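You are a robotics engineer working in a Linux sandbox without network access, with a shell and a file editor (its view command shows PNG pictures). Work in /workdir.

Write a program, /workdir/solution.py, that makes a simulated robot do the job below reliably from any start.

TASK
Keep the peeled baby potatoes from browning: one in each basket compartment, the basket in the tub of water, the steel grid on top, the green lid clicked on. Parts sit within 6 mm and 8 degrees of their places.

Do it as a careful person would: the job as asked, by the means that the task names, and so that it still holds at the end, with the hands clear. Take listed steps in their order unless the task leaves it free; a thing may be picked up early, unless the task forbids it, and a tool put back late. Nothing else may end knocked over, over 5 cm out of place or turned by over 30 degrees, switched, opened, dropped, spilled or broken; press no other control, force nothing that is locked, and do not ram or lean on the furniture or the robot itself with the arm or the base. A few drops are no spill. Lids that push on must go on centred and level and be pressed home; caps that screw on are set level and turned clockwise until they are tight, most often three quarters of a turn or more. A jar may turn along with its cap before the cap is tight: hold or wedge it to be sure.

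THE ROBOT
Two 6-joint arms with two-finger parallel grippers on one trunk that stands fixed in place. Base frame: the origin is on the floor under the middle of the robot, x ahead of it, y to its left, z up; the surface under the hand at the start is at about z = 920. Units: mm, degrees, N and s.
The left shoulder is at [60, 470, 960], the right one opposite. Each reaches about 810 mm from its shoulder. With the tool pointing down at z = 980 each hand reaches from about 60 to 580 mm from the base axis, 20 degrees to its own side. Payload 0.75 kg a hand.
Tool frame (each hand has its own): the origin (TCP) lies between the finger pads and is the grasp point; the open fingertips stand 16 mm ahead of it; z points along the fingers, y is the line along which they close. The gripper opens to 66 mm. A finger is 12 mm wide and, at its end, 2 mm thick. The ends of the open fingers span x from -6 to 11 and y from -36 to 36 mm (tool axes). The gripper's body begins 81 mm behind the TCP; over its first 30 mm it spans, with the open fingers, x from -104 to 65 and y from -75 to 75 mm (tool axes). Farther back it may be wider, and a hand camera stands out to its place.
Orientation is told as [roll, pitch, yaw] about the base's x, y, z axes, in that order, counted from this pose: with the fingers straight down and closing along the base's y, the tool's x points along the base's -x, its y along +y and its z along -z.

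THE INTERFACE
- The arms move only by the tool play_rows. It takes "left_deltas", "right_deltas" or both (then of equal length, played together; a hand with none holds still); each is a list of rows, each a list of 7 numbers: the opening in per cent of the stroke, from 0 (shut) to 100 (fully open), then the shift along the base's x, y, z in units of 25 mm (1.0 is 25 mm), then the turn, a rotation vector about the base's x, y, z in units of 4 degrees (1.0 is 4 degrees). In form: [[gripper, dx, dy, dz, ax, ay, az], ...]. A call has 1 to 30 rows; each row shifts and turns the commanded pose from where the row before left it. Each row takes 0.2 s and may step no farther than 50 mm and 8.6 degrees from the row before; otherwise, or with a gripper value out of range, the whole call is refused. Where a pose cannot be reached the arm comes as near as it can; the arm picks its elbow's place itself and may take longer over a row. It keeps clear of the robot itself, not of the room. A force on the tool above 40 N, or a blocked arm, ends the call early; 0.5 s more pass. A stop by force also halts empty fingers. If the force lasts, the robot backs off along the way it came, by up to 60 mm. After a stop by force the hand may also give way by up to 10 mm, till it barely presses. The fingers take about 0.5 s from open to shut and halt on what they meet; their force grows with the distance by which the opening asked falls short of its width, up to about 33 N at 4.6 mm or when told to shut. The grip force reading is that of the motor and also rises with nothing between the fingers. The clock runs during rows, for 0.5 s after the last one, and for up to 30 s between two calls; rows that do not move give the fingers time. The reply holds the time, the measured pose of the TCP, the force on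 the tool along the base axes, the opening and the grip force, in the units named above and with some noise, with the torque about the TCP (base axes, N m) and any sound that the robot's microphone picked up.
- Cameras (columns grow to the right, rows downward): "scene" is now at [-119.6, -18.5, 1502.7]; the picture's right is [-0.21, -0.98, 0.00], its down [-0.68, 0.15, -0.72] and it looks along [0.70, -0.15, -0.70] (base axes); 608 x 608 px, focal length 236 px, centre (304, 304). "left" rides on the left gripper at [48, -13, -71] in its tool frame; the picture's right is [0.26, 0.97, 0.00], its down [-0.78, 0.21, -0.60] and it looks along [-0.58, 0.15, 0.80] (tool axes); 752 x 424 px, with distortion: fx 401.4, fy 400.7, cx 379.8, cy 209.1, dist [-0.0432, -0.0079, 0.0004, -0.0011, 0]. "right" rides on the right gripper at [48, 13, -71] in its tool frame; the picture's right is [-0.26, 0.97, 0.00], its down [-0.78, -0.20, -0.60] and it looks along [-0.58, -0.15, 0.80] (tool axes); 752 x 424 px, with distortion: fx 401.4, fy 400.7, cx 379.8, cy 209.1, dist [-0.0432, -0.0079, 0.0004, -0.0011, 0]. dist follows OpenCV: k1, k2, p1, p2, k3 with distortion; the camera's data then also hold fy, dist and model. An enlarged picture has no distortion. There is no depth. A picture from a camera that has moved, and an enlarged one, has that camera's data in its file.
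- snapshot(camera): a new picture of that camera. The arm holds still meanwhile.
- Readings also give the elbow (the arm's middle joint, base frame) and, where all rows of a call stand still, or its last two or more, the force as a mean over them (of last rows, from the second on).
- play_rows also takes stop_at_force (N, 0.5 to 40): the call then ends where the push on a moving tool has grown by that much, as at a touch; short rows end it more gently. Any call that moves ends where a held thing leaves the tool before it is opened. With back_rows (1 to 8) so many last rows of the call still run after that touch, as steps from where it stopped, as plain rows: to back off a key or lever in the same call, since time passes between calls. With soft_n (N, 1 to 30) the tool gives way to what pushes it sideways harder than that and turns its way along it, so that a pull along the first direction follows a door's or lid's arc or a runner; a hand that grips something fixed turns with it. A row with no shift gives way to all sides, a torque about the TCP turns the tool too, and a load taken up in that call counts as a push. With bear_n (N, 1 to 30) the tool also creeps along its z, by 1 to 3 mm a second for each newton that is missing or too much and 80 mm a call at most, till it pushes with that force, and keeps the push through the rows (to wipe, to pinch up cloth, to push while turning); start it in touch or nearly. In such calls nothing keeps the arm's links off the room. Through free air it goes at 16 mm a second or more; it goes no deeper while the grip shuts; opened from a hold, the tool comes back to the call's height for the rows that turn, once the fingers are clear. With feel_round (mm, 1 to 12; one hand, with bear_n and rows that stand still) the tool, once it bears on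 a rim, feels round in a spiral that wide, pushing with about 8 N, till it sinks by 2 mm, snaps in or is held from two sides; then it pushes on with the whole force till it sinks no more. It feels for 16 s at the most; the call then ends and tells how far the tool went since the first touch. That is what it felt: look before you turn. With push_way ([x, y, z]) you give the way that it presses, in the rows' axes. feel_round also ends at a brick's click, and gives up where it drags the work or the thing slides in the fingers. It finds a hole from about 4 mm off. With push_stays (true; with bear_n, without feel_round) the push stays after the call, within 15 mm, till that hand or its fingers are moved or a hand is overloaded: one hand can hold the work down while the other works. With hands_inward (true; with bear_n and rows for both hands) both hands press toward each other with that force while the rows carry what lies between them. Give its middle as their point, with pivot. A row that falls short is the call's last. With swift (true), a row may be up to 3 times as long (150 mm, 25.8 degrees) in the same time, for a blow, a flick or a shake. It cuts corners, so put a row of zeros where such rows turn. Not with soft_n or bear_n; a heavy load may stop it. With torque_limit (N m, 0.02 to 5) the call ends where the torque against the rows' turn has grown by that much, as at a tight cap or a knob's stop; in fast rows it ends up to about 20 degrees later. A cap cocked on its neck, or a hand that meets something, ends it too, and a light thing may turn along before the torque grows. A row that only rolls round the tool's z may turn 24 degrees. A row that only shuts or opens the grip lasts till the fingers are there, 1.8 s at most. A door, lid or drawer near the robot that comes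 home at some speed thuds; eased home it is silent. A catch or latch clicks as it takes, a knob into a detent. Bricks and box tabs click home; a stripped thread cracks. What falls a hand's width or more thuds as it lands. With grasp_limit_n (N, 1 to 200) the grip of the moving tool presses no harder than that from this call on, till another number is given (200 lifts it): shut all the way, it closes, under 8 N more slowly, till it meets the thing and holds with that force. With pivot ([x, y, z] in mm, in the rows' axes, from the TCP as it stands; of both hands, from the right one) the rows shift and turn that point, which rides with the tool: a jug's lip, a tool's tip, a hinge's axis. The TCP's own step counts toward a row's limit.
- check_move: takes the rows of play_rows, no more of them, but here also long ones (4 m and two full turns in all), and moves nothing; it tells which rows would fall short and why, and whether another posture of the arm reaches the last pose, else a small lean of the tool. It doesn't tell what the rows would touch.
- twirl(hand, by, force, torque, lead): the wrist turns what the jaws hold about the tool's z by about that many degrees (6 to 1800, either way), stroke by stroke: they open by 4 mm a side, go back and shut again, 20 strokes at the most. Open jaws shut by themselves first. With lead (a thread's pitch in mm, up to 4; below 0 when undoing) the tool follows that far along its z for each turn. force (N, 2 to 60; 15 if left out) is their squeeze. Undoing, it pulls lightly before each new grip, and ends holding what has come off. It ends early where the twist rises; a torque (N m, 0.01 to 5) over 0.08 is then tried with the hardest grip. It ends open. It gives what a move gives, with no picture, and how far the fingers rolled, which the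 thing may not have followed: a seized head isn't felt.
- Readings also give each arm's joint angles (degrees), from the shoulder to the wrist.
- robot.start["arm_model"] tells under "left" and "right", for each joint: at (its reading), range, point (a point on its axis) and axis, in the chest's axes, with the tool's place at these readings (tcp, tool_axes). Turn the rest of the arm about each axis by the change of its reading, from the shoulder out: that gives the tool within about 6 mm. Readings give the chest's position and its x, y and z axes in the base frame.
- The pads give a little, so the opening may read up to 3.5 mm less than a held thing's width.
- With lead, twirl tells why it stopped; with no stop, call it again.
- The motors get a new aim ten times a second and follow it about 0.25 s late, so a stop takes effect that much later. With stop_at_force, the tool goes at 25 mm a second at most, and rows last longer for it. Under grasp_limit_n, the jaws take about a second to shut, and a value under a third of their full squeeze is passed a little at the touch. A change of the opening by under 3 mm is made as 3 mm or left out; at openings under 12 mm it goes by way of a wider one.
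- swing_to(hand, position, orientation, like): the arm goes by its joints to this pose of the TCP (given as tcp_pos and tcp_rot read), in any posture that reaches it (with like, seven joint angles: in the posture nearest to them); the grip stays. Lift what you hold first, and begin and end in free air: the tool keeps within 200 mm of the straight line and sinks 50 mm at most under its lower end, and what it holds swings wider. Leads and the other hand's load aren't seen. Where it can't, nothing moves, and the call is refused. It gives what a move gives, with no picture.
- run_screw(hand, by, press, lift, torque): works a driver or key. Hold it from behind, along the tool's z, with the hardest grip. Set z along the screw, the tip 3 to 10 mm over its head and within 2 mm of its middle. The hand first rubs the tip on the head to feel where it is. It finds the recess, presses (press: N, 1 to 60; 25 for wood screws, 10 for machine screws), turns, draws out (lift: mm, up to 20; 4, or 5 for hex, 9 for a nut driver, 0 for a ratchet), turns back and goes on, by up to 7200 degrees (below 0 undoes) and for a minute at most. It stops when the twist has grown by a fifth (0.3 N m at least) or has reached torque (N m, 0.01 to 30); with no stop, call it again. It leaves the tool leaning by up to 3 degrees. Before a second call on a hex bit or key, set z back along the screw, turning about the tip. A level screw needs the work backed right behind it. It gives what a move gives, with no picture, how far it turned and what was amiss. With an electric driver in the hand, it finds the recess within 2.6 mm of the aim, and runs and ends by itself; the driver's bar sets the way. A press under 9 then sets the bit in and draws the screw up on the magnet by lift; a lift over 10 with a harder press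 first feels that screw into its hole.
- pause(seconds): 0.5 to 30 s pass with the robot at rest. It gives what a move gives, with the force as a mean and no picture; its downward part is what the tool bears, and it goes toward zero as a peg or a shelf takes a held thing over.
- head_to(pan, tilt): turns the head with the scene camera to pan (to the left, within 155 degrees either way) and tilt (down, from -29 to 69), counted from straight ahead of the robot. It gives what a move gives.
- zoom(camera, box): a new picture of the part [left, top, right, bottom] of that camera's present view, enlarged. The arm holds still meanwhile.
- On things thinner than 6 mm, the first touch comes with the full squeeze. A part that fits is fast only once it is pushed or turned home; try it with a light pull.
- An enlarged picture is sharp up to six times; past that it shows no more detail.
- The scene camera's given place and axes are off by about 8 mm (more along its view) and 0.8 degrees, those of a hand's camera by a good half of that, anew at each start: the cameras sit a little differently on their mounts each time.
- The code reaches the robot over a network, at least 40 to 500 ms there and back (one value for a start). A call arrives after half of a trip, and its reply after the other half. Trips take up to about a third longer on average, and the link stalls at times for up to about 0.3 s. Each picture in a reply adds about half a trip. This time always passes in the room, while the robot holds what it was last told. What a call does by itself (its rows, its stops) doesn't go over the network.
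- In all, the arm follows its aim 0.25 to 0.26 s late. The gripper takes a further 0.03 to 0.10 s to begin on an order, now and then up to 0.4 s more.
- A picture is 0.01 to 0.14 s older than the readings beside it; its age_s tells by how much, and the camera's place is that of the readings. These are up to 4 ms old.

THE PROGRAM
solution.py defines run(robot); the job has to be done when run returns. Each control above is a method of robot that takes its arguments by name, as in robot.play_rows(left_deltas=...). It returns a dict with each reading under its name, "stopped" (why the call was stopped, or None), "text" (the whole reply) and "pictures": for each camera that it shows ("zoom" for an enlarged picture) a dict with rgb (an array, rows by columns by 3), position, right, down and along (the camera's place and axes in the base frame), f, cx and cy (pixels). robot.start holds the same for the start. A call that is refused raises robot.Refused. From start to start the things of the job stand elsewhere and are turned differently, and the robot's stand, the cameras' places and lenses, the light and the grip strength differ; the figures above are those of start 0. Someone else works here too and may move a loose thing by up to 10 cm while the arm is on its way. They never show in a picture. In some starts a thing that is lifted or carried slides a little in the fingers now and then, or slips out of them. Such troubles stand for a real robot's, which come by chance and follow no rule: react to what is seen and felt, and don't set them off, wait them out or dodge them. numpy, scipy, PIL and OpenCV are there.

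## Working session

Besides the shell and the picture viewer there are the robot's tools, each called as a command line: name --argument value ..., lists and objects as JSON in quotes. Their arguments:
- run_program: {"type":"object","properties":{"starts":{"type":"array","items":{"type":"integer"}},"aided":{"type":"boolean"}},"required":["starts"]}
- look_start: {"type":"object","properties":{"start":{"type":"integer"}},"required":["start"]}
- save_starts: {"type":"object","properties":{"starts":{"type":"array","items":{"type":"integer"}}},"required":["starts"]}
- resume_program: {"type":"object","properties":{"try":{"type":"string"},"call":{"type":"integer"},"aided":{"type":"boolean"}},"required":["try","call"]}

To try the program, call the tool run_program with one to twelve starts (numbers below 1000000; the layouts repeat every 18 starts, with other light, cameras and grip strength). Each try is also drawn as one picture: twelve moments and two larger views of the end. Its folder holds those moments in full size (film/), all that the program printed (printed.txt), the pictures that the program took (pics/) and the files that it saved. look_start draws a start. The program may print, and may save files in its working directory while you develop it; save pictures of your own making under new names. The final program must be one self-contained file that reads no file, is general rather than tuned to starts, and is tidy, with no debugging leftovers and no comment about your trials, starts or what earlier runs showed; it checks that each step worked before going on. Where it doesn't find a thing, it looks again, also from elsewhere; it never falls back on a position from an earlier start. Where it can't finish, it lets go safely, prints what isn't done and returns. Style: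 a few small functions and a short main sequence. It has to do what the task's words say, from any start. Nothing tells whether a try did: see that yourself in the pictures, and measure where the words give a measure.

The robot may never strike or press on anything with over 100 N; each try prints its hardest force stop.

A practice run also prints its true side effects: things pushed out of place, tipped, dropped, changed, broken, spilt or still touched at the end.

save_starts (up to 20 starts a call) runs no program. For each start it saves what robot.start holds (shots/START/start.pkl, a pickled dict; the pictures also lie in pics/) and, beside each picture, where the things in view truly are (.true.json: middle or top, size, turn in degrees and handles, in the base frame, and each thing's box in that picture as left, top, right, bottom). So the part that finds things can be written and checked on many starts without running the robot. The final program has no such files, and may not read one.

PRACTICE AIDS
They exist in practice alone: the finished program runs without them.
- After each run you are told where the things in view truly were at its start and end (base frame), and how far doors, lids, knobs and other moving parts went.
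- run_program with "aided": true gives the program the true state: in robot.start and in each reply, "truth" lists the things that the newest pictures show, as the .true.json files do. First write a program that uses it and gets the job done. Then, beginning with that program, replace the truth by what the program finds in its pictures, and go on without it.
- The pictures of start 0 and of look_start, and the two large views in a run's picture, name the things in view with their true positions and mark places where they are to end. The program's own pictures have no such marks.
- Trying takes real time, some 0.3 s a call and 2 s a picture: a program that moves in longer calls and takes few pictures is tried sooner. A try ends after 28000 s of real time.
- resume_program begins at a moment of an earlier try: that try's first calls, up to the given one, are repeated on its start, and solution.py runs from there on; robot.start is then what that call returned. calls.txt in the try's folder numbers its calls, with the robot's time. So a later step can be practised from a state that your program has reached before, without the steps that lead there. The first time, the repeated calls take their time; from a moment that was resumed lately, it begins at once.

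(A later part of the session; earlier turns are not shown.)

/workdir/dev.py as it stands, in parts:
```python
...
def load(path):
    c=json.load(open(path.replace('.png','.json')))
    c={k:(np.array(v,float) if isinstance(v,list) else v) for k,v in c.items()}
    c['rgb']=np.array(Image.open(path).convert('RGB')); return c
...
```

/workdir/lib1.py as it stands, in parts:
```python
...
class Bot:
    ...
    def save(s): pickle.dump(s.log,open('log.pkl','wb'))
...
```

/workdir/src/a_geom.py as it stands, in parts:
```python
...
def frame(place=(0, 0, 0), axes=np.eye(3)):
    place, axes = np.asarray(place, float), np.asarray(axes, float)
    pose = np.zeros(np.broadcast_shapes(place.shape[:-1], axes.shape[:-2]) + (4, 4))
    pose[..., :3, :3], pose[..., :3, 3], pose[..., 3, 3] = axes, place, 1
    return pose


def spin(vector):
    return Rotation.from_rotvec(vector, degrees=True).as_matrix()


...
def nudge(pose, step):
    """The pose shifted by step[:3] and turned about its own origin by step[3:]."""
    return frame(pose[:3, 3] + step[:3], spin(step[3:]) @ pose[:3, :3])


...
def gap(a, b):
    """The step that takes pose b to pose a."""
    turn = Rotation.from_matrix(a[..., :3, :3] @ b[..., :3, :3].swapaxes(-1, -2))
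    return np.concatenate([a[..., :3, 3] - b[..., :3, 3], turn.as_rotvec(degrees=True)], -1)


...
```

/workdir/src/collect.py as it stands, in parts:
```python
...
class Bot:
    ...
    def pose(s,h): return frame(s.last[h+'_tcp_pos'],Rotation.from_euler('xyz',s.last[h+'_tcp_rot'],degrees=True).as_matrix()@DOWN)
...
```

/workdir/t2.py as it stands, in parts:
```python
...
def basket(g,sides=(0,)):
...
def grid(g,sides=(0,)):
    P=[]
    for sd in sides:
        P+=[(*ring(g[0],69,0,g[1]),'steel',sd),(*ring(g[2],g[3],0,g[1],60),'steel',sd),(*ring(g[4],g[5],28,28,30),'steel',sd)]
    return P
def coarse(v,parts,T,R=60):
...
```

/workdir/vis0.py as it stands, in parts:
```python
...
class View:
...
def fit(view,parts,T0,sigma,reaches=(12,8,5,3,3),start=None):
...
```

```bash
cd /workdir; ls; ls runs; cat src/a_geom.py
```

```text
dev.py
kin0.py
lib0.py
lib1.py
mont.py
pics
runs
shots
solution.py
src
start0
t1.py
t2.py
t3.py
t4.py
t5.py
t6.py
tmp
vis0.py
002_start1
003_start0
004_start0
005_start0
005_start11
005_start7
006_start1
006_start12
006_start15
006_start17
006_start23
006_start26
006_start29
006_start38
006_start4
006_start45
006_start50
006_start67
import cv2
import numpy as np
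from scipy.optimize import least_squares
from scipy.spatial.transform import Rotation

UP = np.array([0.0, 0.0, 1.0])
TABLE = 920.0


class Trouble(Exception):
    """A step did not work; the caller looks again and retries."""


# ---------------------------------------------------------------- poses

def frame(place=(0, 0, 0), axes=np.eye(3)):
    place, axes = np.asarray(place, float), np.asarray(axes, float)
    pose = np.zeros(np.broadcast_shapes(place.shape[:-1], axes.shape[:-2]) + (4, 4))
    pose[..., :3, :3], pose[..., :3, 3], pose[..., 3, 3] = axes, place, 1
    return pose


def spin(vector):
    return Rotation.from_rotvec(vector, degrees=True).as_matrix()


def about(axis, angle):
    """Rotation matrices about the base axis number 0, 1 or 2."""
    c, s = np.cos(np.radians(angle)), np.sin(np.radians(angle))
    axes = np.zeros(np.shape(angle) + (3, 3))
    i, j = (axis + 1) % 3, (axis + 2) % 3
    axes[..., axis, axis] = 1
    axes[..., i, i], axes[..., i, j], axes[..., j, i], axes[..., j, j] = c, -s, s, c
    return axes


def apply(pose, points):
    """Points (n, 3) carried by one pose or by a stack of poses."""
    return points @ pose[..., :3, :3].swapaxes(-1, -2) + (pose[..., None, :3, 3] if pose.ndim > 2 else pose[:3, 3])


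def nudge(pose, step):
    """The pose shifted by step[:3] and turned about its own origin by step[3:]."""
    return frame(pose[:3, 3] + step[:3], spin(step[3:]) @ pose[:3, :3])


def shifted(pose, shift):
    return frame(pose[..., :3, 3] + shift, pose[..., :3, :3])


def gap(a, b):
    """The step that takes pose b to pose a."""
    turn = Rotation.from_matrix(a[..., :3, :3] @ b[..., :3, :3].swapaxes(-1, -2))
    return np.concatenate([a[..., :3, 3] - b[..., :3, 3], turn.as_rotvec(degrees=True)], -1)


def norm(vector):
    return np.linalg.norm(vector, axis=-1)


def heading(vector):
    return np.degrees(np.arctan2(vector[..., 1], vector[..., 0]))


def tilt(pose):
    return np.degrees(np.arccos(np.clip(pose[2, 2], -1, 1)))


inverse = np.linalg.inv


# ---------------------------------------------------------------- arm geometry

SHOULDER = {"left": np.array([60.0, 470.0, 960.0]), "right": np.array([60.0, -470.0, 960.0])}
UPPER_ARM, FOREARM, HAND, ELBOW_CRANK = 305.9, 300.0, 200.0, 11.25
JOINT_LOW = np.array([-100, -60, 28, -120, 15, -170.0])
JOINT_HIGH = np.array([100, 65, 150, 120, 120, 170.0])
DOWN = np.diag([-1.0, 1.0, -1.0])


def tool_axes(bearing, lean, roll):
    """Fingers leaning from straight down toward a bearing; roll 180 puts the camera on top."""
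    return about(2, bearing) @ about(1, -np.asarray(lean)) @ about(2, roll) @ DOWN


def links(side, q):
    """Elbow, wrist, forearm axes and tool pose at joint angles q."""
    base = about(2, q[..., 0])
    elbow = SHOULDER[side] + UPPER_ARM * (base @ about(1, q[..., 1] + ELBOW_CRANK))[..., 2]
    forearm = base @ about(1, q[..., 1] + q[..., 2]) @ about(2, q[..., 3])
    wrist = elbow + FOREARM * forearm[..., 2]
    axes = forearm @ about(1, q[..., 4]) @ about(2, q[..., 5])
    return elbow, wrist, forearm, frame(wrist + HAND * axes[..., 2], axes)


def forward(side, q):
    return links(side, q)[3]


def joints(side, pose):
    """Joint angles for tool poses; out of reach, the elbow comes out straight."""
    wrist = pose[..., :3, 3] - HAND * pose[..., :3, 2] - SHOULDER[side]
    reach = norm(wrist)
    bend = np.arccos(np.clip((reach ** 2 - UPPER_ARM ** 2 - FOREARM ** 2) / (2 * UPPER_ARM * FOREARM), -1, 1))
    pitch = np.arccos(wrist[..., 2] / reach) - np.arctan2(FOREARM * np.sin(bend), UPPER_ARM + FOREARM * np.cos(bend))
    m = (about(2, heading(wrist)) @ about(1, np.degrees(pitch + bend))).swapaxes(-1, -2) @ pose[..., :3, :3]
    q = np.degrees(np.stack([np.arctan2(wrist[..., 1], wrist[..., 0]), pitch, bend,
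                             np.arctan2(m[..., 1, 2], m[..., 0, 2]), np.arccos(np.clip(m[..., 2, 2], -1, 1)),
                             np.arctan2(m[..., 2, 1], -m[..., 2, 0])], -1))
    return q + [0, -ELBOW_CRANK, ELBOW_CRANK, 0, 0, 0]


def joint_margin(q):
    return np.minimum(q - JOINT_LOW, JOINT_HIGH - q).min(-1)


def gravity_load(side, q):
    """Rough torque of the arm's own weight on each joint (N m)."""
    elbow, wrist, forearm, tool = links(side, q)
    shoulder, pitch_axis = SHOULDER[side], about(2, q[..., 0])[..., 1]
    hand = wrist + 85 * tool[..., :3, 2] - 17 * tool[..., :3, 0]

    def torque(pivot, axis, masses):
        return sum((np.cross(place - pivot, -9.81e-3 * mass * UP) * axis).sum(-1) for mass, place in masses)

    masses = [(0.8, 0.3 * shoulder + 0.7 * elbow), (0.75, 0.45 * elbow + 0.55 * wrist), (0.8, hand)]
    return np.stack([0 * q[..., 0], torque(shoulder, pitch_axis, masses), torque(elbow, pitch_axis, masses[1:]),
                     torque(wrist, forearm[..., 2], masses[2:]), torque(wrist, forearm[..., 1], masses[2:]),
                     torque(wrist, tool[..., :3, 2], masses[2:])], -1)


def camera_mount(side):
    sign = 1 if side == "left" else -1
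    axes = np.column_stack([[0.256 * sign, 0.9667, 0], [-0.7756, 0.2054 * sign, -0.5969], [-0.577, 0.1528 * sign, 0.8023]])
    return frame([48, -12.8 * sign, -70.8], Rotation.from_matrix(axes).as_matrix())
```

```bash
cd /workdir; cat src/collect.py; echo ------; cat vis0.py; echo -----; cat t2.py; echo ----; cat dev.py
```

```text
import pickle
np.set_printoptions(precision=1,suppress=True,linewidth=170)
class Bot:
    def __init__(s,robot):
        s.r=robot; s.last=dict(robot.start); s.log=[]; s.grip={'left':100,'right':100}
        s.cmd={h:s.pose(h) for h in s.grip}; s.cam=robot.start['pictures']['scene']; s.note(robot.start,'start')
    def pose(s,h): return frame(s.last[h+'_tcp_pos'],Rotation.from_euler('xyz',s.last[h+'_tcp_rot'],degrees=True).as_matrix()@DOWN)
    def note(s,r,tag=''):
        s.last.update(r); s.log.append((tag,r)); return r
    def swing(s,h,T):
        qa,qb=joints(h,s.cmd[h]),joints(h,T)
        n=int(max(np.abs(qb-qa).max()/5,norm(T[:3,3]-s.cmd[h][:3,3])/25,2))+1
        P=forward(h,qa+(qb-qa)*np.linspace(0,1,n+1)[:,None]); d=gap(P[1:],P[:-1])/[25,25,25,4,4,4]
        rows=[[s.grip[h],*map(float,x)] for x in d]+[[s.grip[h],0,0,0,0,0,0]]*2
        while rows:
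            r=s.note(s.r.play_rows(**{h+'_deltas':rows[:30]}),'go'); rows=rows[30:]
        s.cmd[h]=T; print(h,T[:3,3],qb,gap(s.pose(h),T),r['stopped'])
    def uv(s,p):
        c=s.cam; d=np.array(p)-c['position']; z=d@c['along']
        return np.array([c['cx']+c['f']*(d@c['right'])/z,c['cy']+c['f']*(d@c['down'])/z]),z
    def zoom(s,p,half,tag):
        u,z=s.uv(p); h=half*s.cam['f']/z
        return s.note(s.r.zoom(camera='scene',box=np.clip(np.r_[u-h,u+h],0,608).tolist()),tag)
    def look(s,h,P,dist,daz,lean,roll,tag):
        az=heading(P-SHOULDER[h])+daz
        for l in range(lean,70,5):
            C=frame([0,0,0],tool_axes(az,l,roll))@camera_mount(h)
            T=frame(P-C[:3,2]*dist-C[:3,3],tool_axes(az,l,roll))
            if joint_margin(joints(h,T))>0 and T[2,3]>1075:
                s.swing(h,T); s.note(s.r.snapshot(camera=h),tag); return
        print('no look',h,roll)
    def park(s,h): s.swing(h,frame([300,SHOULDER[h][1]*1.1,1160],DOWN))
def run(robot):
    b=Bot(robot)
    b.park('left'); b.park('right')
    U=np.array([b.uv([x,y,z])[0] for x in(220,700) for y in(-620,500) for z in(920,1020)])
    r=b.note(robot.zoom(camera='scene',box=np.clip(np.r_[U.min(0),U.max(0)],0,608).tolist()),'wide')
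    print(r['pictures']['zoom']['rgb'].shape)
    T={t['name'].split()[-1]:np.array(t['centre']) for t in robot.start['truth']+r['truth'] if 'centre' in t}
    for n in ['basket','grid','tub','lid']: b.zoom(T[n],125,n)
    b.zoom(T['tub']+[-70,270,-40],220,'board')
    B=T['basket']
    for daz,lean,roll in ((0,5,-90),(0,0,0),(0,10,90),(-20,25,180)): b.look('left',B,280,daz,lean,roll,'L')
    b.look('left',(B+T['grid'])/2,300,-30,45,180,'L')
    b.look('left',T['tub']+[-70,270,-30],280,0,0,140,'L')
    b.park('left')
    for daz,lean,roll in ((0,5,-90),(0,0,0),(0,10,90)): b.look('right',T['lid'],300,daz,lean,roll,'R')
    b.look('right',(T['lid']+T['tub'])/2,320,-20,25,180,'R')
    b.look('right',T['tub']+[0,0,40],260,-20,45,180,'R')
    b.look('right',T['tub']+[40,40,0],350,-20,55,180,'R')
    pickle.dump(b.log,open('log.pkl','wb'))
------
import numpy as np, cv2
from scipy.spatial.transform import Rotation as Rot
from scipy.ndimage import map_coordinates, gaussian_filter1d
def frame(p=(0,0,0),R=np.eye(3)):
    T=np.eye(4); T[:3,:3]=R; T[:3,3]=p; return T
def spin(v): return Rot.from_rotvec(v,degrees=True).as_matrix()
def apply(T,P): return np.asarray(P)@T[:3,:3].T+T[:3,3]
def nudge(T,x): return frame(T[:3,3]+x[:3],spin(x[3:])@T[:3,:3])
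def gap(A,B): return np.r_[A[:3,3]-B[:3,3],Rot.from_matrix(A[:3,:3]@B[:3,:3].T).as_rotvec(degrees=True)]
class View:
    def __init__(s,pic):
        s.rgb=pic['rgb'].astype(np.float32)
        U,_,V=np.linalg.svd(np.column_stack([pic['right'],pic['down'],pic['along']]))
        s.pose=frame(pic['position'],U@V)
        s.f=np.array([pic['f'],pic.get('fy',pic['f'])]); s.c=np.array([pic['cx'],pic['cy']])-0.5
        s.dist=np.array(pic.get('dist',np.zeros(5)),float); s.cache={}
    def project(s,P):
        q=(np.asarray(P)-s.pose[:3,3])@s.pose[:3,:3]
        z=np.maximum(q[...,2],1); x,y=q[...,0]/z,q[...,1]/z
        k1,k2,p1,p2,k3=s.dist; r=np.minimum(x*x+y*y,2); k=1+r*(k1+r*(k2+r*k3))
        return np.stack([x*k+2*p1*x*y+p2*(r+2*x*x),y*k+p1*(r+2*y*y)+2*p2*x*y],-1)*s.f+s.c
    def channel(s,name):
        if name not in s.cache:
            r,g,b=np.moveaxis(s.rgb,2,0)
            s.cache[name]={'green':g-r,'steel':b*0.5,'rim':-(r+g)}[name]
        return s.cache[name]
def ring(r0,r1,z0,z1,n=120):
    a=np.linspace(0,2*np.pi,n,endpoint=False)
    out=np.stack([np.cos(a),np.sin(a),0*a],1); up=np.array([0,0,1.])
    C=np.stack([out*r+up*z for r in (r0,r1) for z in (z0,z1)],1)
    return C,np.cross(up,out)
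def bar(a,b,u,v,n):
    a,b,u,v=map(np.array,(a,b,u,v)); m=a+(b-a)*np.linspace(0,1,n)[:,None]
    return np.stack([m+i*u+j*v for i in (-1,1) for j in (-1,1)],1),np.tile((b-a)/np.linalg.norm(b-a),(n,1))
def join(parts): return tuple(np.concatenate(x) for x in zip(*parts))
def edges(view,T,C,t):
    W=apply(T,C); uv=view.project(W); mid=uv.mean(1)
    d=view.project(W.mean(1)+t@T[:3,:3].T)-mid
    n=np.stack([d[:,1],-d[:,0]],1); n/=np.linalg.norm(n,axis=1,keepdims=True)+1e-9
    off=np.einsum('nkj,nj->nk',uv-mid[:,None],n)
    return W.mean(1),mid,n,off.min(1),off.max(1)
def measure(view,T,C,t,chan,reach,side=0,least=4):
    P,mid,n,lo,hi=edges(view,T,C,t); img=view.channel(chan)
    step=max(0.5,reach/16); s=np.arange(-reach,reach+step/2,step)
    k=('b',chan,round(step,2))
    if k not in view.cache: view.cache[k]=cv2.GaussianBlur(img,(0,0),max(0.7,step))
    img=view.cache[k]; h=max(1,step)
    def at(o):
        uv=mid[:,None]+n[:,None]*(o[:,None]+s)[...,None]
        return cv2.remap(img,uv[...,0].astype(np.float32),uv[...,1].astype(np.float32),cv2.INTER_CUBIC,borderMode=cv2.BORDER_REPLICATE)
    a=at(lo+h)-at(lo-h); b=at(hi-h)-at(hi+h)
    score=(np.minimum(a,b)*0.6+(a+b)*0.2) if side==0 else (a if side<0 else b)
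    j=np.argmax(score*(1-0.4*(s/reach)**2),1); i=np.arange(len(j)); jj=np.clip(j,1,len(s)-2)
    for _ in range(2):
        jj=np.clip(jj+np.argmax(score[i[:,None],jj[:,None]+np.arange(-1,2)],1)-1,1,len(s)-2)
    l,m,r=score[i,jj-1],score[i,jj],score[i,jj+1]
    shift=s[jj]+step*np.clip(0.5*(l-r)/np.minimum(l-2*m+r,-1e-6),-1,1)
    H,Wd=img.shape; inside=(mid>3).all(1)&(mid<[Wd-4,H-4]).all(1)
    w=np.clip((m-least)/(2*least),0,1)*inside*(m>=l)*(m>=r)
    return P,mid,n,shift,w,inside
def fit(view,parts,T0,sigma,reaches=(12,8,5,3,3),start=None):
    T=T0 if start is None else start; sig=np.array(sigma,float)
    for reach in reaches:
        P,mid,n,shift,w,inside=map(np.concatenate,zip(*[measure(view,T,C,t,ch,reach,sd) for C,t,ch,sd in parts]))
        L=apply(np.linalg.inv(T),P); base=view.project(P)
        J=np.stack([((view.project(apply(nudge(T,e*0.01),L))-base)*n).sum(1)/0.01 for e in np.eye(6)],1)
        x=np.zeros(6); g=gap(T,T0)
        for c in np.geomspace(reach,max(0.5,reach/6),8):
            res=shift-J@x; k=w/(1+(res/c)**2)**2/max(c,1)**2
            A=J.T@(k[:,None]*J); x=np.linalg.solve(A+np.diag(sig**-2),J.T@(k*shift)-g/sig**2)
        T=nudge(T,x)
    res=shift-J@x; good=(w>0.3)&(abs(res)<1.2)
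    return T,dict(good=good,inside=inside,res=res,mid=mid,n=n,w=w,A=A,frac=good.sum()/max(1,inside.sum()),rms=np.sqrt(np.mean(res[good]**2)) if good.any() else 9)
-----
from dev import *; from vis0 import *
import vis0
np.set_printoptions(precision=2,suppress=True,linewidth=170)
L=pickle.load(open('runs/005_start7/log.pkl','rb'))
def ch(s,name):
    if name not in s.cache:
        r,g,b=np.moveaxis(s.rgb,2,0)
        s.cache[name]={'green':g-r,'steel':b*0.5,'rim':-(r+g),'lit':g*0.5}[name]
    return s.cache[name]
View.channel=ch
def basket(g,sides=(0,)):
    r0,z0,z1,b0,b1,bz,dz,dw=g[:8]
    P=[]
    for sd in sides:
        P+=[(*ring(r0,73,z0,z1),'green',sd),(*ring(b0,b1,0,bz),'green',sd)]
        for r in g[8:11]: P+=[(*ring(r-g[11],r+g[11],0,g[12],60),'green',sd)]
        P+=[(*join([bar(d*12+[0,0,dz],d*66+[0,0,dz],np.cross(d,[0,0,dw]),[0,0,0],16) for d in np.array([[1.,0,0],[0,1,0],[-1,0,0],[0,-1,0]])]),'lit',sd)]
    P+=[(*ring(5,5,86,86,20),'lit',-1)]
    return P
def grid(g,sides=(0,)):
    P=[]
    for sd in sides:
        P+=[(*ring(g[0],69,0,g[1]),'steel',sd),(*ring(g[2],g[3],0,g[1],60),'steel',sd),(*ring(g[4],g[5],28,28,30),'steel',sd)]
    return P
def coarse(v,parts,T,R=60):
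    C,t,chn,sd=parts[0]; uv=v.project(apply(T,C.mean(1)))
    im=v.channel(chn); im=cv2.GaussianBlur(im,(0,0),3)-cv2.GaussianBlur(im,(0,0),9)
    best=None
    for k in (0.94,0.97,1,1.03,1.06):
        c=uv.mean(0); u=(uv-c)*k+c
        d=np.stack(np.meshgrid(np.arange(-R,R+1,3),np.arange(-R,R+1,3)),-1).reshape(-1,1,2)
        q=(u+d).astype(np.float32); s=np.clip(cv2.remap(im,q[...,0],q[...,1],cv2.INTER_LINEAR),-8,8).mean(1)
        j=s.argmax()
        if best is None or s[j]>best[0]: best=(s[j],k,d[j,0])
    _,k,d=best; c=apply(T,C.mean((0,1))); q=(c-v.pose[:3,3])@v.pose[:3,:3]; q[:2]+=d/v.f*q[2]; q/=k
    return frame(T[:3,3]+apply(v.pose,q)-c,T[:3,:3])
def calib(model,g,views,fix=()):
    Ts=[]
    for v,T0 in views:
        T,i=fit(v,model(g),T0,[20,20,20,6,6,5],(10,8,6,4,3,3),coarse(v,model(g),T0)); Ts.append(T); print(gap(T,T0),round(i['frac'],2),round(i['rms'],2))
    for it in range(5):
        M=[]
        for (v,_),T in zip(views,Ts):
            m=[]
            for C,t,chn,sd in model(g,(-1,1)):
                _,mid,n,lo,hi=edges(v,T,C,t); P,mid,n,sh,w,ins=measure(v,T,C,t,chn,3 if it<3 else 2,sd,6)
                m.append((mid+n*((lo if sd<0 else hi)+sh)[:,None],w))
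            M.append(m)
        def res(x):
            out=[(x[:len(g)]-g)*0.3]; parts=model(x[:len(g)],(-1,1))
            for k,((v,_),T,m) in enumerate(zip(views,Ts,M)):
                y=x[len(g)+7*k:][:7]; T=nudge(T,y[:6]); out.append(y[3:]*0.3)
                for (C,t,chn,sd),(e,w) in zip(parts,m):
                    _,mid,n,lo,hi=edges(v,T,C,t); out.append(w*(((e-mid)*n).sum(1)-(lo-y[6] if sd<0 else hi+y[6])))
            return np.concatenate(out)
        r=least_squares(res,np.r_[g,np.zeros(7*len(views))],loss='cauchy',f_scale=0.4,max_nfev=8)
        Ts=[nudge(T,r.x[len(g)+7*k:][:6]) for k,T in enumerate(Ts)]; g=r.x[:len(g)]; print(g,r.cost,r.x[len(g)+6::7])
    return g,Ts
if __name__=='__main__':
    Bv=[View(r['pictures']['left']) for tag,r in L if tag=='B']; T0=frame([494,264,920],spin([0,0,-2]))
    views=[(Bv[k],T0) for k in (0,3,6,13,14)]+[(View(r['pictures']['zoom']),T0) for tag,r in L if tag=='soaking basket']
    g,Ts=calib(basket,np.array([69,43,48,69,73,4,46,1.2,22,38,54,1.5,3.]),views)
    T,i=fit(views[4][0],basket(g),Ts[4],[9]*6,(3,3)); show(views[4][0],i,'tmp/a.png')
    Gv=[View(r['pictures']['left']) for tag,r in L if tag=='G']
    T0=frame([500,89,920]);T1=frame([553,120,920])
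    views=[(Gv[0],T0),(Gv[1],T0),(Gv[3],T1)]+[(View(r['pictures']['zoom']),T0) for tag,r in L if 'grid' in tag]+[(View(load('runs/003_start0/pics/'+n+'.png')),frame([464,-13,920])) for n in('016_left','004_zoom')]
    g,Ts=calib(grid,np.array([66.5,2,39,41,9.5,13]),views)
----
import numpy as np, cv2, json, pickle
from PIL import Image
from scipy.spatial.transform import Rotation as Rot
from scipy.optimize import least_squares
def load(path):
    c=json.load(open(path.replace('.png','.json')))
    c={k:(np.array(v,float) if isinstance(v,list) else v) for k,v in c.items()}
    c['rgb']=np.array(Image.open(path).convert('RGB')); return c
def proj(c,P):
    d=np.asarray(P,float)-c['position']; z=d@c['along']; x=d@c['right']/z; y=d@c['down']/z
    if 'dist' in c:
        k1,k2,p1,p2,k3=c['dist']; r=x*x+y*y; k=1+r*(k1+r*(k2+r*k3))
        x,y=x*k+2*p1*x*y+p2*(r+2*x*x), y*k+p1*(r+2*y*y)+2*p2*x*y
    return np.stack([c['cx']+c['f']*x,c['cy']+c.get('fy',c['f'])*y],-1)
def circ(r,h,n=180):
    a=np.linspace(0,2*np.pi,n,endpoint=False); return np.stack([r*np.cos(a),r*np.sin(a),np.full(n,h)],1)
def overlay(c,curves,out,s=3,box=None):
    im=cv2.resize(c['rgb'],None,fx=s,fy=s,interpolation=cv2.INTER_CUBIC)
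    for P,col in curves:
        uv=proj(c,P)*s-0.5
        for p in uv: cv2.circle(im,tuple(int(round(v*16)) for v in p),12,col,-1,cv2.LINE_AA,4)
    if box: im=im[box[1]*s:box[3]*s,box[0]*s:box[2]*s]
    Image.fromarray(im).save(out)
def show(view,info,out,s=2):
    im=cv2.resize(view.rgb.astype(np.uint8),None,fx=s,fy=s,interpolation=cv2.INTER_CUBIC)
    for m,g,w in zip(info['mid'],info['good'],info['w']):
        if np.abs(m).max()<3000: cv2.circle(im,tuple(int(round(((v+.5)*s-.5)*16)) for v in m),24,(0,80,255) if g else ((255,0,0) if w>0.3 else (255,255,0)),-1,cv2.LINE_AA,4)
    Image.fromarray(im).save(out)
```

View /workdir/start0/pics/000_scene.png

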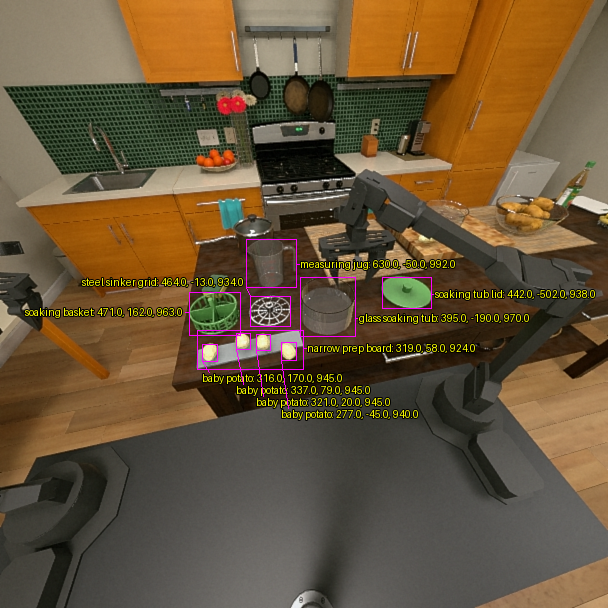

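```bash
cd /workdir; ls runs/006_start4 runs/006_start4/pics | head -80; cat t6.py; cat mont.py
```

```text
runs/006_start4:
calls.txt
film
film.png
log.pkl
pics
printed.txt
solution.py

runs/006_start4/pics:
000_left.json
000_left.png
000_right.json
000_right.png
000_scene.json
000_scene.png
004_zoom.json
004_zoom.png
005_zoom.json
005_zoom.png
006_zoom.json
006_zoom.png
007_zoom.json
007_zoom.png
008_zoom.json
008_zoom.png
009_zoom.json
009_zoom.png
012_left.json
012_left.png
015_left.json
015_left.png
018_left.json
018_left.png
020_left.json
020_left.png
023_left.json
023_left.png
025_left.json
025_left.png
031_right.json
031_right.png
034_right.json
034_right.png
037_right.json
037_right.png
039_right.json
039_right.png
042_right.json
042_right.png
044_right.json
044_right.png
from dev import *; from kin0 import *
np.set_printoptions(precision=2,suppress=True,linewidth=190)
D=pickle.load(open('tmp/obs.pkl','rb')); h='left'; M=mount(h)
for run,obs in D.items():
  Q=[ik(h,o[2]@np.linalg.inv(M)) for o in obs]; TQ=[torques(h,q) for q in Q]
  for name,sig in (('off',np.r_[[2]*6,[1e-3]*6,[4]*3,[.5]*3]),('off+comp',np.r_[[2]*6,[1e-3,.3,.5,2,2,2],[4]*3,[.5]*3])):
    sig=np.r_[sig,[.4,.4,.4],[.4,.4,1e-3]]
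    def res(x,raw=False):
        out=[]
        for (isg,Tw,cam,T,A),q,tq in zip(obs,Q,TQ):
            true=fk(h,q+x[:6]+x[6:12]*tq)@nudge(M,x[12:18]); o=x[18+3*isg:][:3]
            pred=cam@np.linalg.inv(true)@nudge(Tw,np.r_[o[:2],0,0,0,o[2]])
            e=gap(pred,T)
            if isg: e[5]=0
            out.append(e if raw else e/[.3,.3,.3,.15,.15,.15])
        return np.array(out) if raw else np.r_[np.ravel(out),x/sig]
    r=least_squares(res,np.zeros(24)); print(run,name,r.cost,'\n',r.x,'\n sd',np.sqrt(np.diag(np.linalg.inv(r.jac.T@r.jac))),'\n',res(r.x,True).std(0))
  if run=='005_start7': print(res(r.x,True))
import sys
from PIL import Image, ImageDraw
def mont(files,out,cols=3,w=None):
    ims=[Image.open(f).convert('RGB') for f in files]
    if w: ims=[i.resize((w,int(i.height*w/i.width)),Image.LANCZOS) for i in ims]
    W=max(i.width for i in ims);H=max(i.height for i in ims)
    M=Image.new('RGB',(W*cols,H*((len(ims)+cols-1)//cols)))
    for k,(i,f) in enumerate(zip(ims,files)):
        ImageDraw.Draw(i).text((3,3),'/'.join(f.split('/')[-3:])[-40:],fill=(255,255,0))
        M.paste(i,((k%cols)*W,(k//cols)*H))
    M.save(out)
if __name__=='__main__':
    mont(sys.argv[4:],sys.argv[1],int(sys.argv[2]),int(sys.argv[3]) or None)
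```

```bash
cd /workdir; python3 mont.py tmp/a.png 3 560 runs/006_start4/pics/00[4-9]_zoom.png; python3 mont.py tmp/b.png 3 560 runs/006_start4/pics/0[1-4]*_{left,right}.png
```

```text
(no output)
```

View /workdir/tmp/a.png

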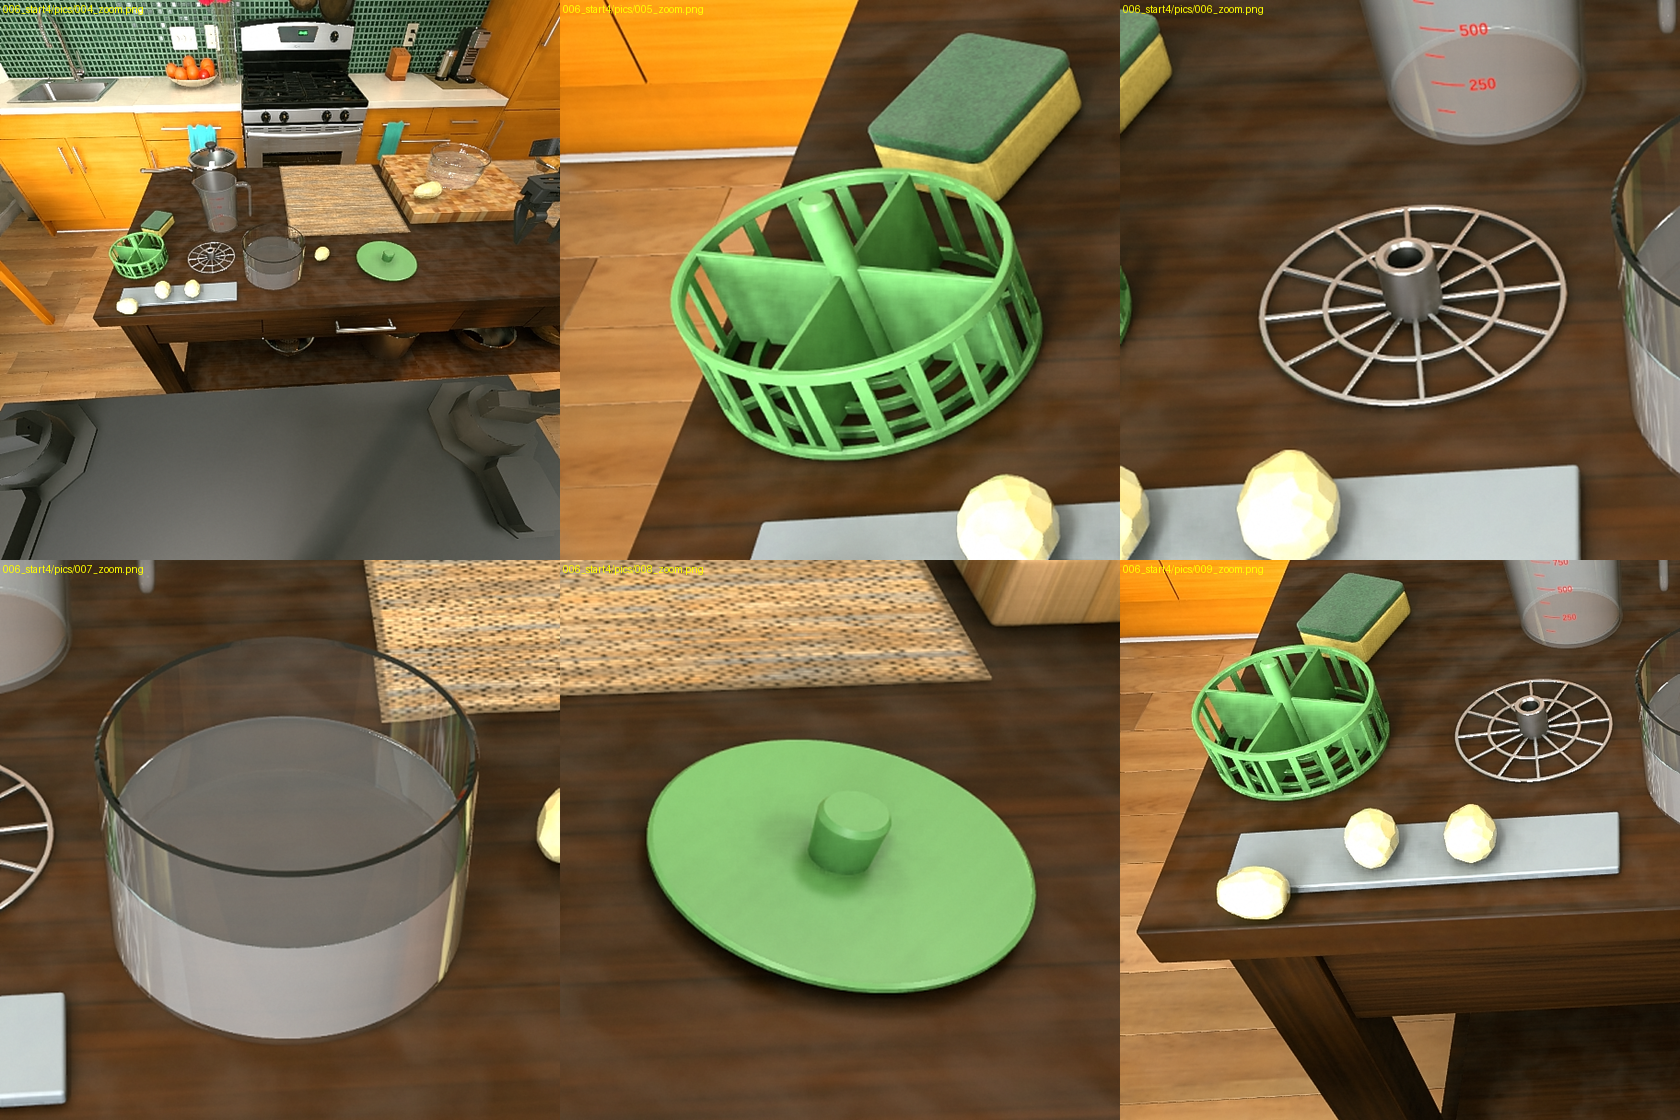

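View /workdir/tmp/b.png

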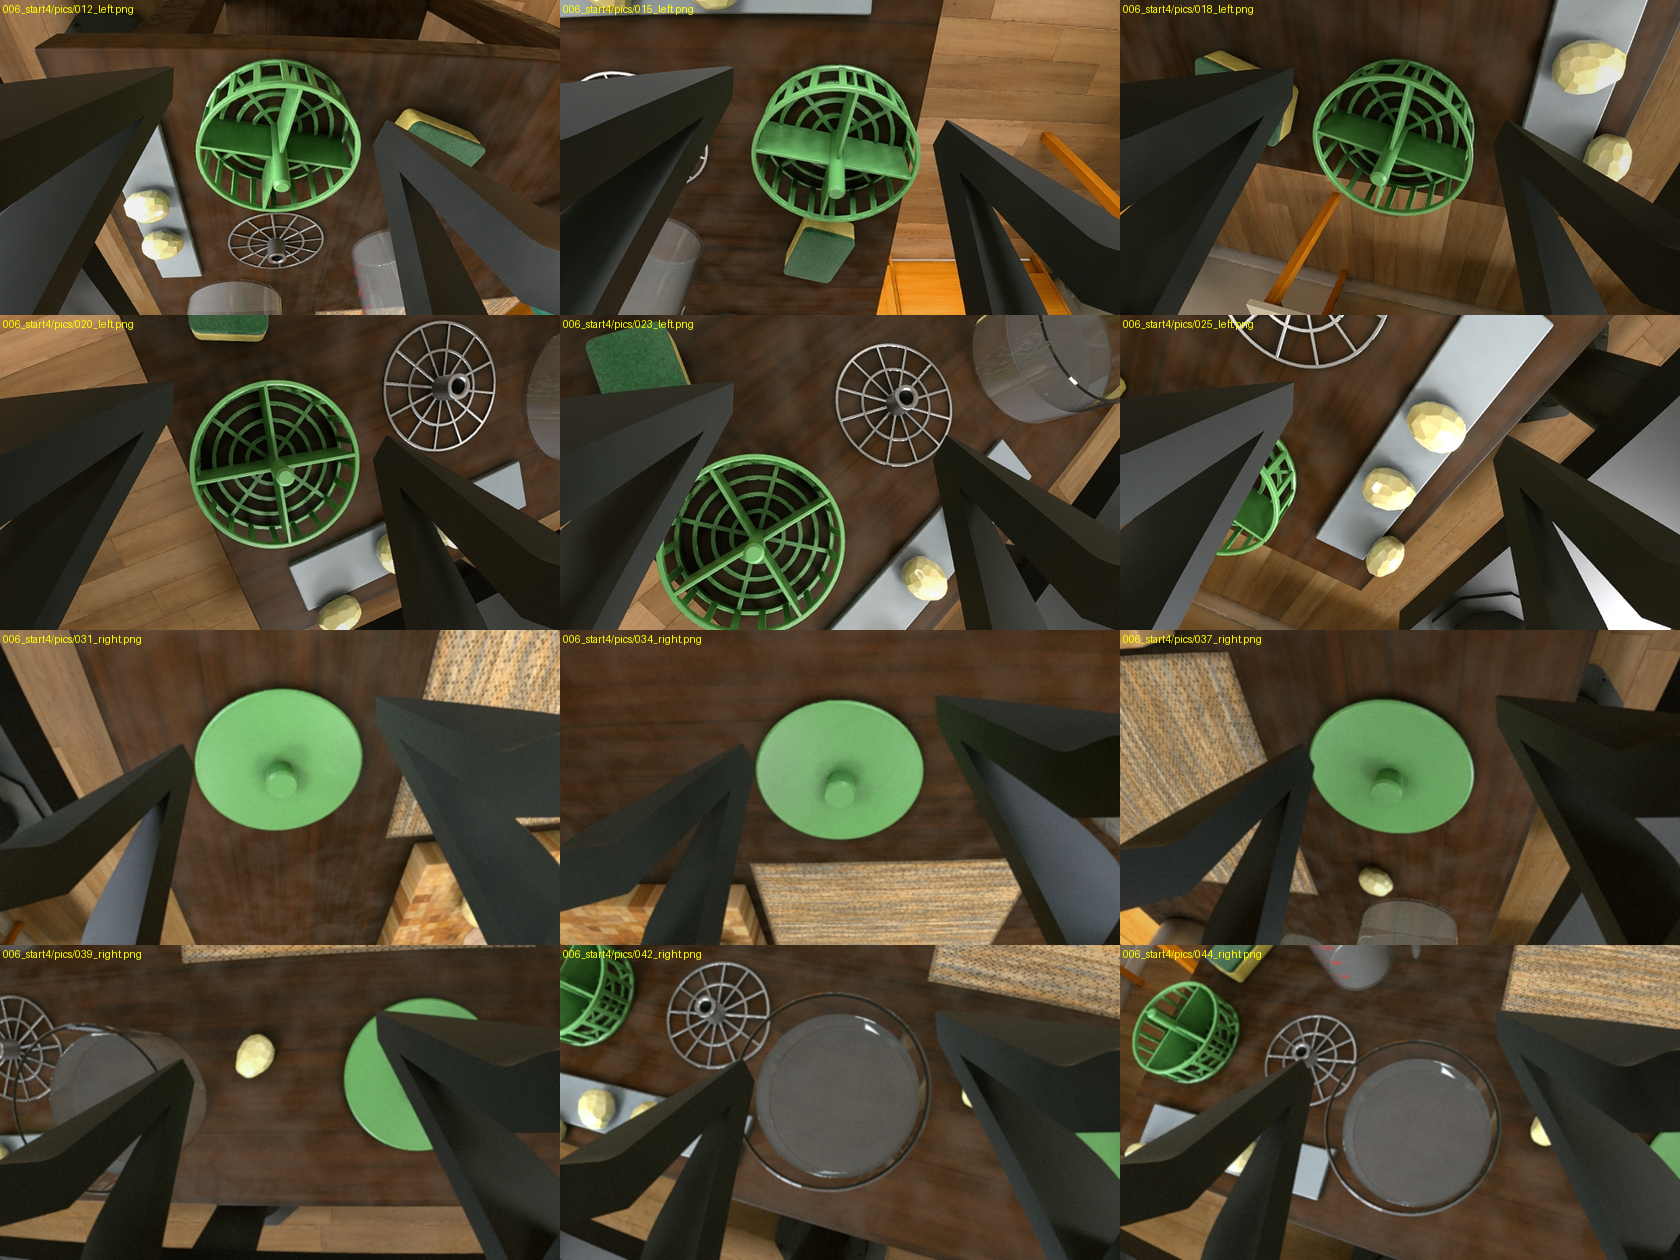

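```bash
cd /workdir; cat > t7.py <<'EOF'
from dev import *; from vis0 import *
import t2, glob
from t2 import basket, grid, coarse
np.set_printoptions(precision=2,suppress=True,linewidth=170)
gb=np.array([69,43,48,69,73,4,48,1.5,24,40,56,2,3.]); gg=np.array([66.5,1.5,38.5,41,9.2,12.6])
out=[]
for f in sorted(glob.glob('runs/006_*/log.pkl')):
    L=pickle.load(open(f,'rb'))
    T={t['name'].split()[-1]:t for tag,r in L[:6] for t in r.get('truth',[]) if 'centre' in t}
    Z={tag:View(r['pictures']['zoom']) for tag,r in L if tag in('basket','grid','tub','lid')}
    P={n:frame(list(T[n]['centre'][:2])+[920],spin([0,0,T[n].get('yaw',0)])) for n in Z}
    obs=[]
    for n,m in (('basket',basket(gb)),('grid',grid(gg))):
        Tm,i=fit(Z[n],m,P[n],[20,20,20,6,6,5],(10,8,6,4,3,3),coarse(Z[n],m,P[n])); obs.append((P[n],Tm))
    cam=Z['tub'].pose[:3,3]
    def corr(x): return nudge(frame(cam),x)@frame(-cam)
    def res(x):
        e=[gap(corr(x)@Tm,T0) for T0,Tm in obs]
        return np.r_[e[0]/[.5,.5,.5,.15,.15,.5],e[1][:5]/[.5,.5,.5,.2,.2],x/[10,10,10,1,1,1]]
    r=least_squares(res,np.zeros(6)); print(f,[T[n]['centre'][2] for n in Z],r.x,round(r.cost,1))
    for n in Z: Z[n].pose=corr(r.x)@Z[n].pose
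    out.append((Z,P))
pickle.dump(out,open('tmp/cal.pkl','wb'))
EOF
python3 t7.py
```

```text
runs/006_start12/log.pkl [963.0, 934.0, 970.0, 938.0] [ 1.29 21.23  9.85  0.09  0.83 -1.06] 12.9
runs/006_start15/log.pkl [963.0, 934.0, 970.0, 938.0] [-9.97  5.87  0.52 -0.08  0.49 -0.21] 5.2
runs/006_start17/log.pkl [963.0, 934.0, 970.0, 938.0] [-3.08  5.91  1.9  -0.45 -0.78 -0.58] 10.3
runs/006_start23/log.pkl [963.0, 934.0, 970.0, 938.0] [ 1.76 14.86 -5.27 -0.38  0.96 -1.26] 14.1
runs/006_start26/log.pkl [963.0, 934.0, 970.0, 938.0] [ 3.25  4.98 -1.26 -0.26 -0.1  -0.37] 6.0
runs/006_start29/log.pkl [963.0, 934.0, 970.0, 938.0] [ 2.73 10.64  4.19 -0.09 -0.11 -1.64] 4.5
runs/006_start38/log.pkl [963.0, 934.0, 970.0, 938.0] [-8.05  7.12 -2.69 -0.17  0.14 -1.14] 4.7
runs/006_start4/log.pkl [963.0, 934.0, 970.0, 938.0] [-4.82  5.97  1.34 -0.17 -0.06 -0.11] 3.9
runs/006_start45/log.pkl [963.0, 934.0, 970.0, 938.0] [-15.83   3.46   3.2    0.23  -0.26  -1.07] 9.8
runs/006_start50/log.pkl [963.0, 934.0, 970.0, 938.0] [ 0.75 11.6   4.62 -0.47  0.02 -1.01] 10.1
runs/006_start67/log.pkl [963.0, 934.0, 970.0, 938.0] [-5.37 20.2  12.16 -0.48  0.34 -0.78] 16.2
```

```bash
cd /workdir; python3 - <<'EOF'
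from PIL import Image
import glob
ims=[]
for s in (4,12):
    a=Image.open(f'runs/006_start{s}/pics/008_zoom.png').crop((300,240,540,480)).resize((720,720),Image.BICUBIC)
    b=Image.open(f'runs/006_start{s}/pics/007_zoom.png').crop((320,130,560,370)).resize((720,720),Image.BICUBIC)
    ims+=[a,b]
M=Image.new('RGB',(1440,1440))
for k,i in enumerate(ims): M.paste(i,(k%2*720,k//2*720))
M.save('tmp/a.png')
EOF
python3 mont.py tmp/b.png 4 400 runs/006_start*/pics/007_zoom.png
```

```text
(no output)
```

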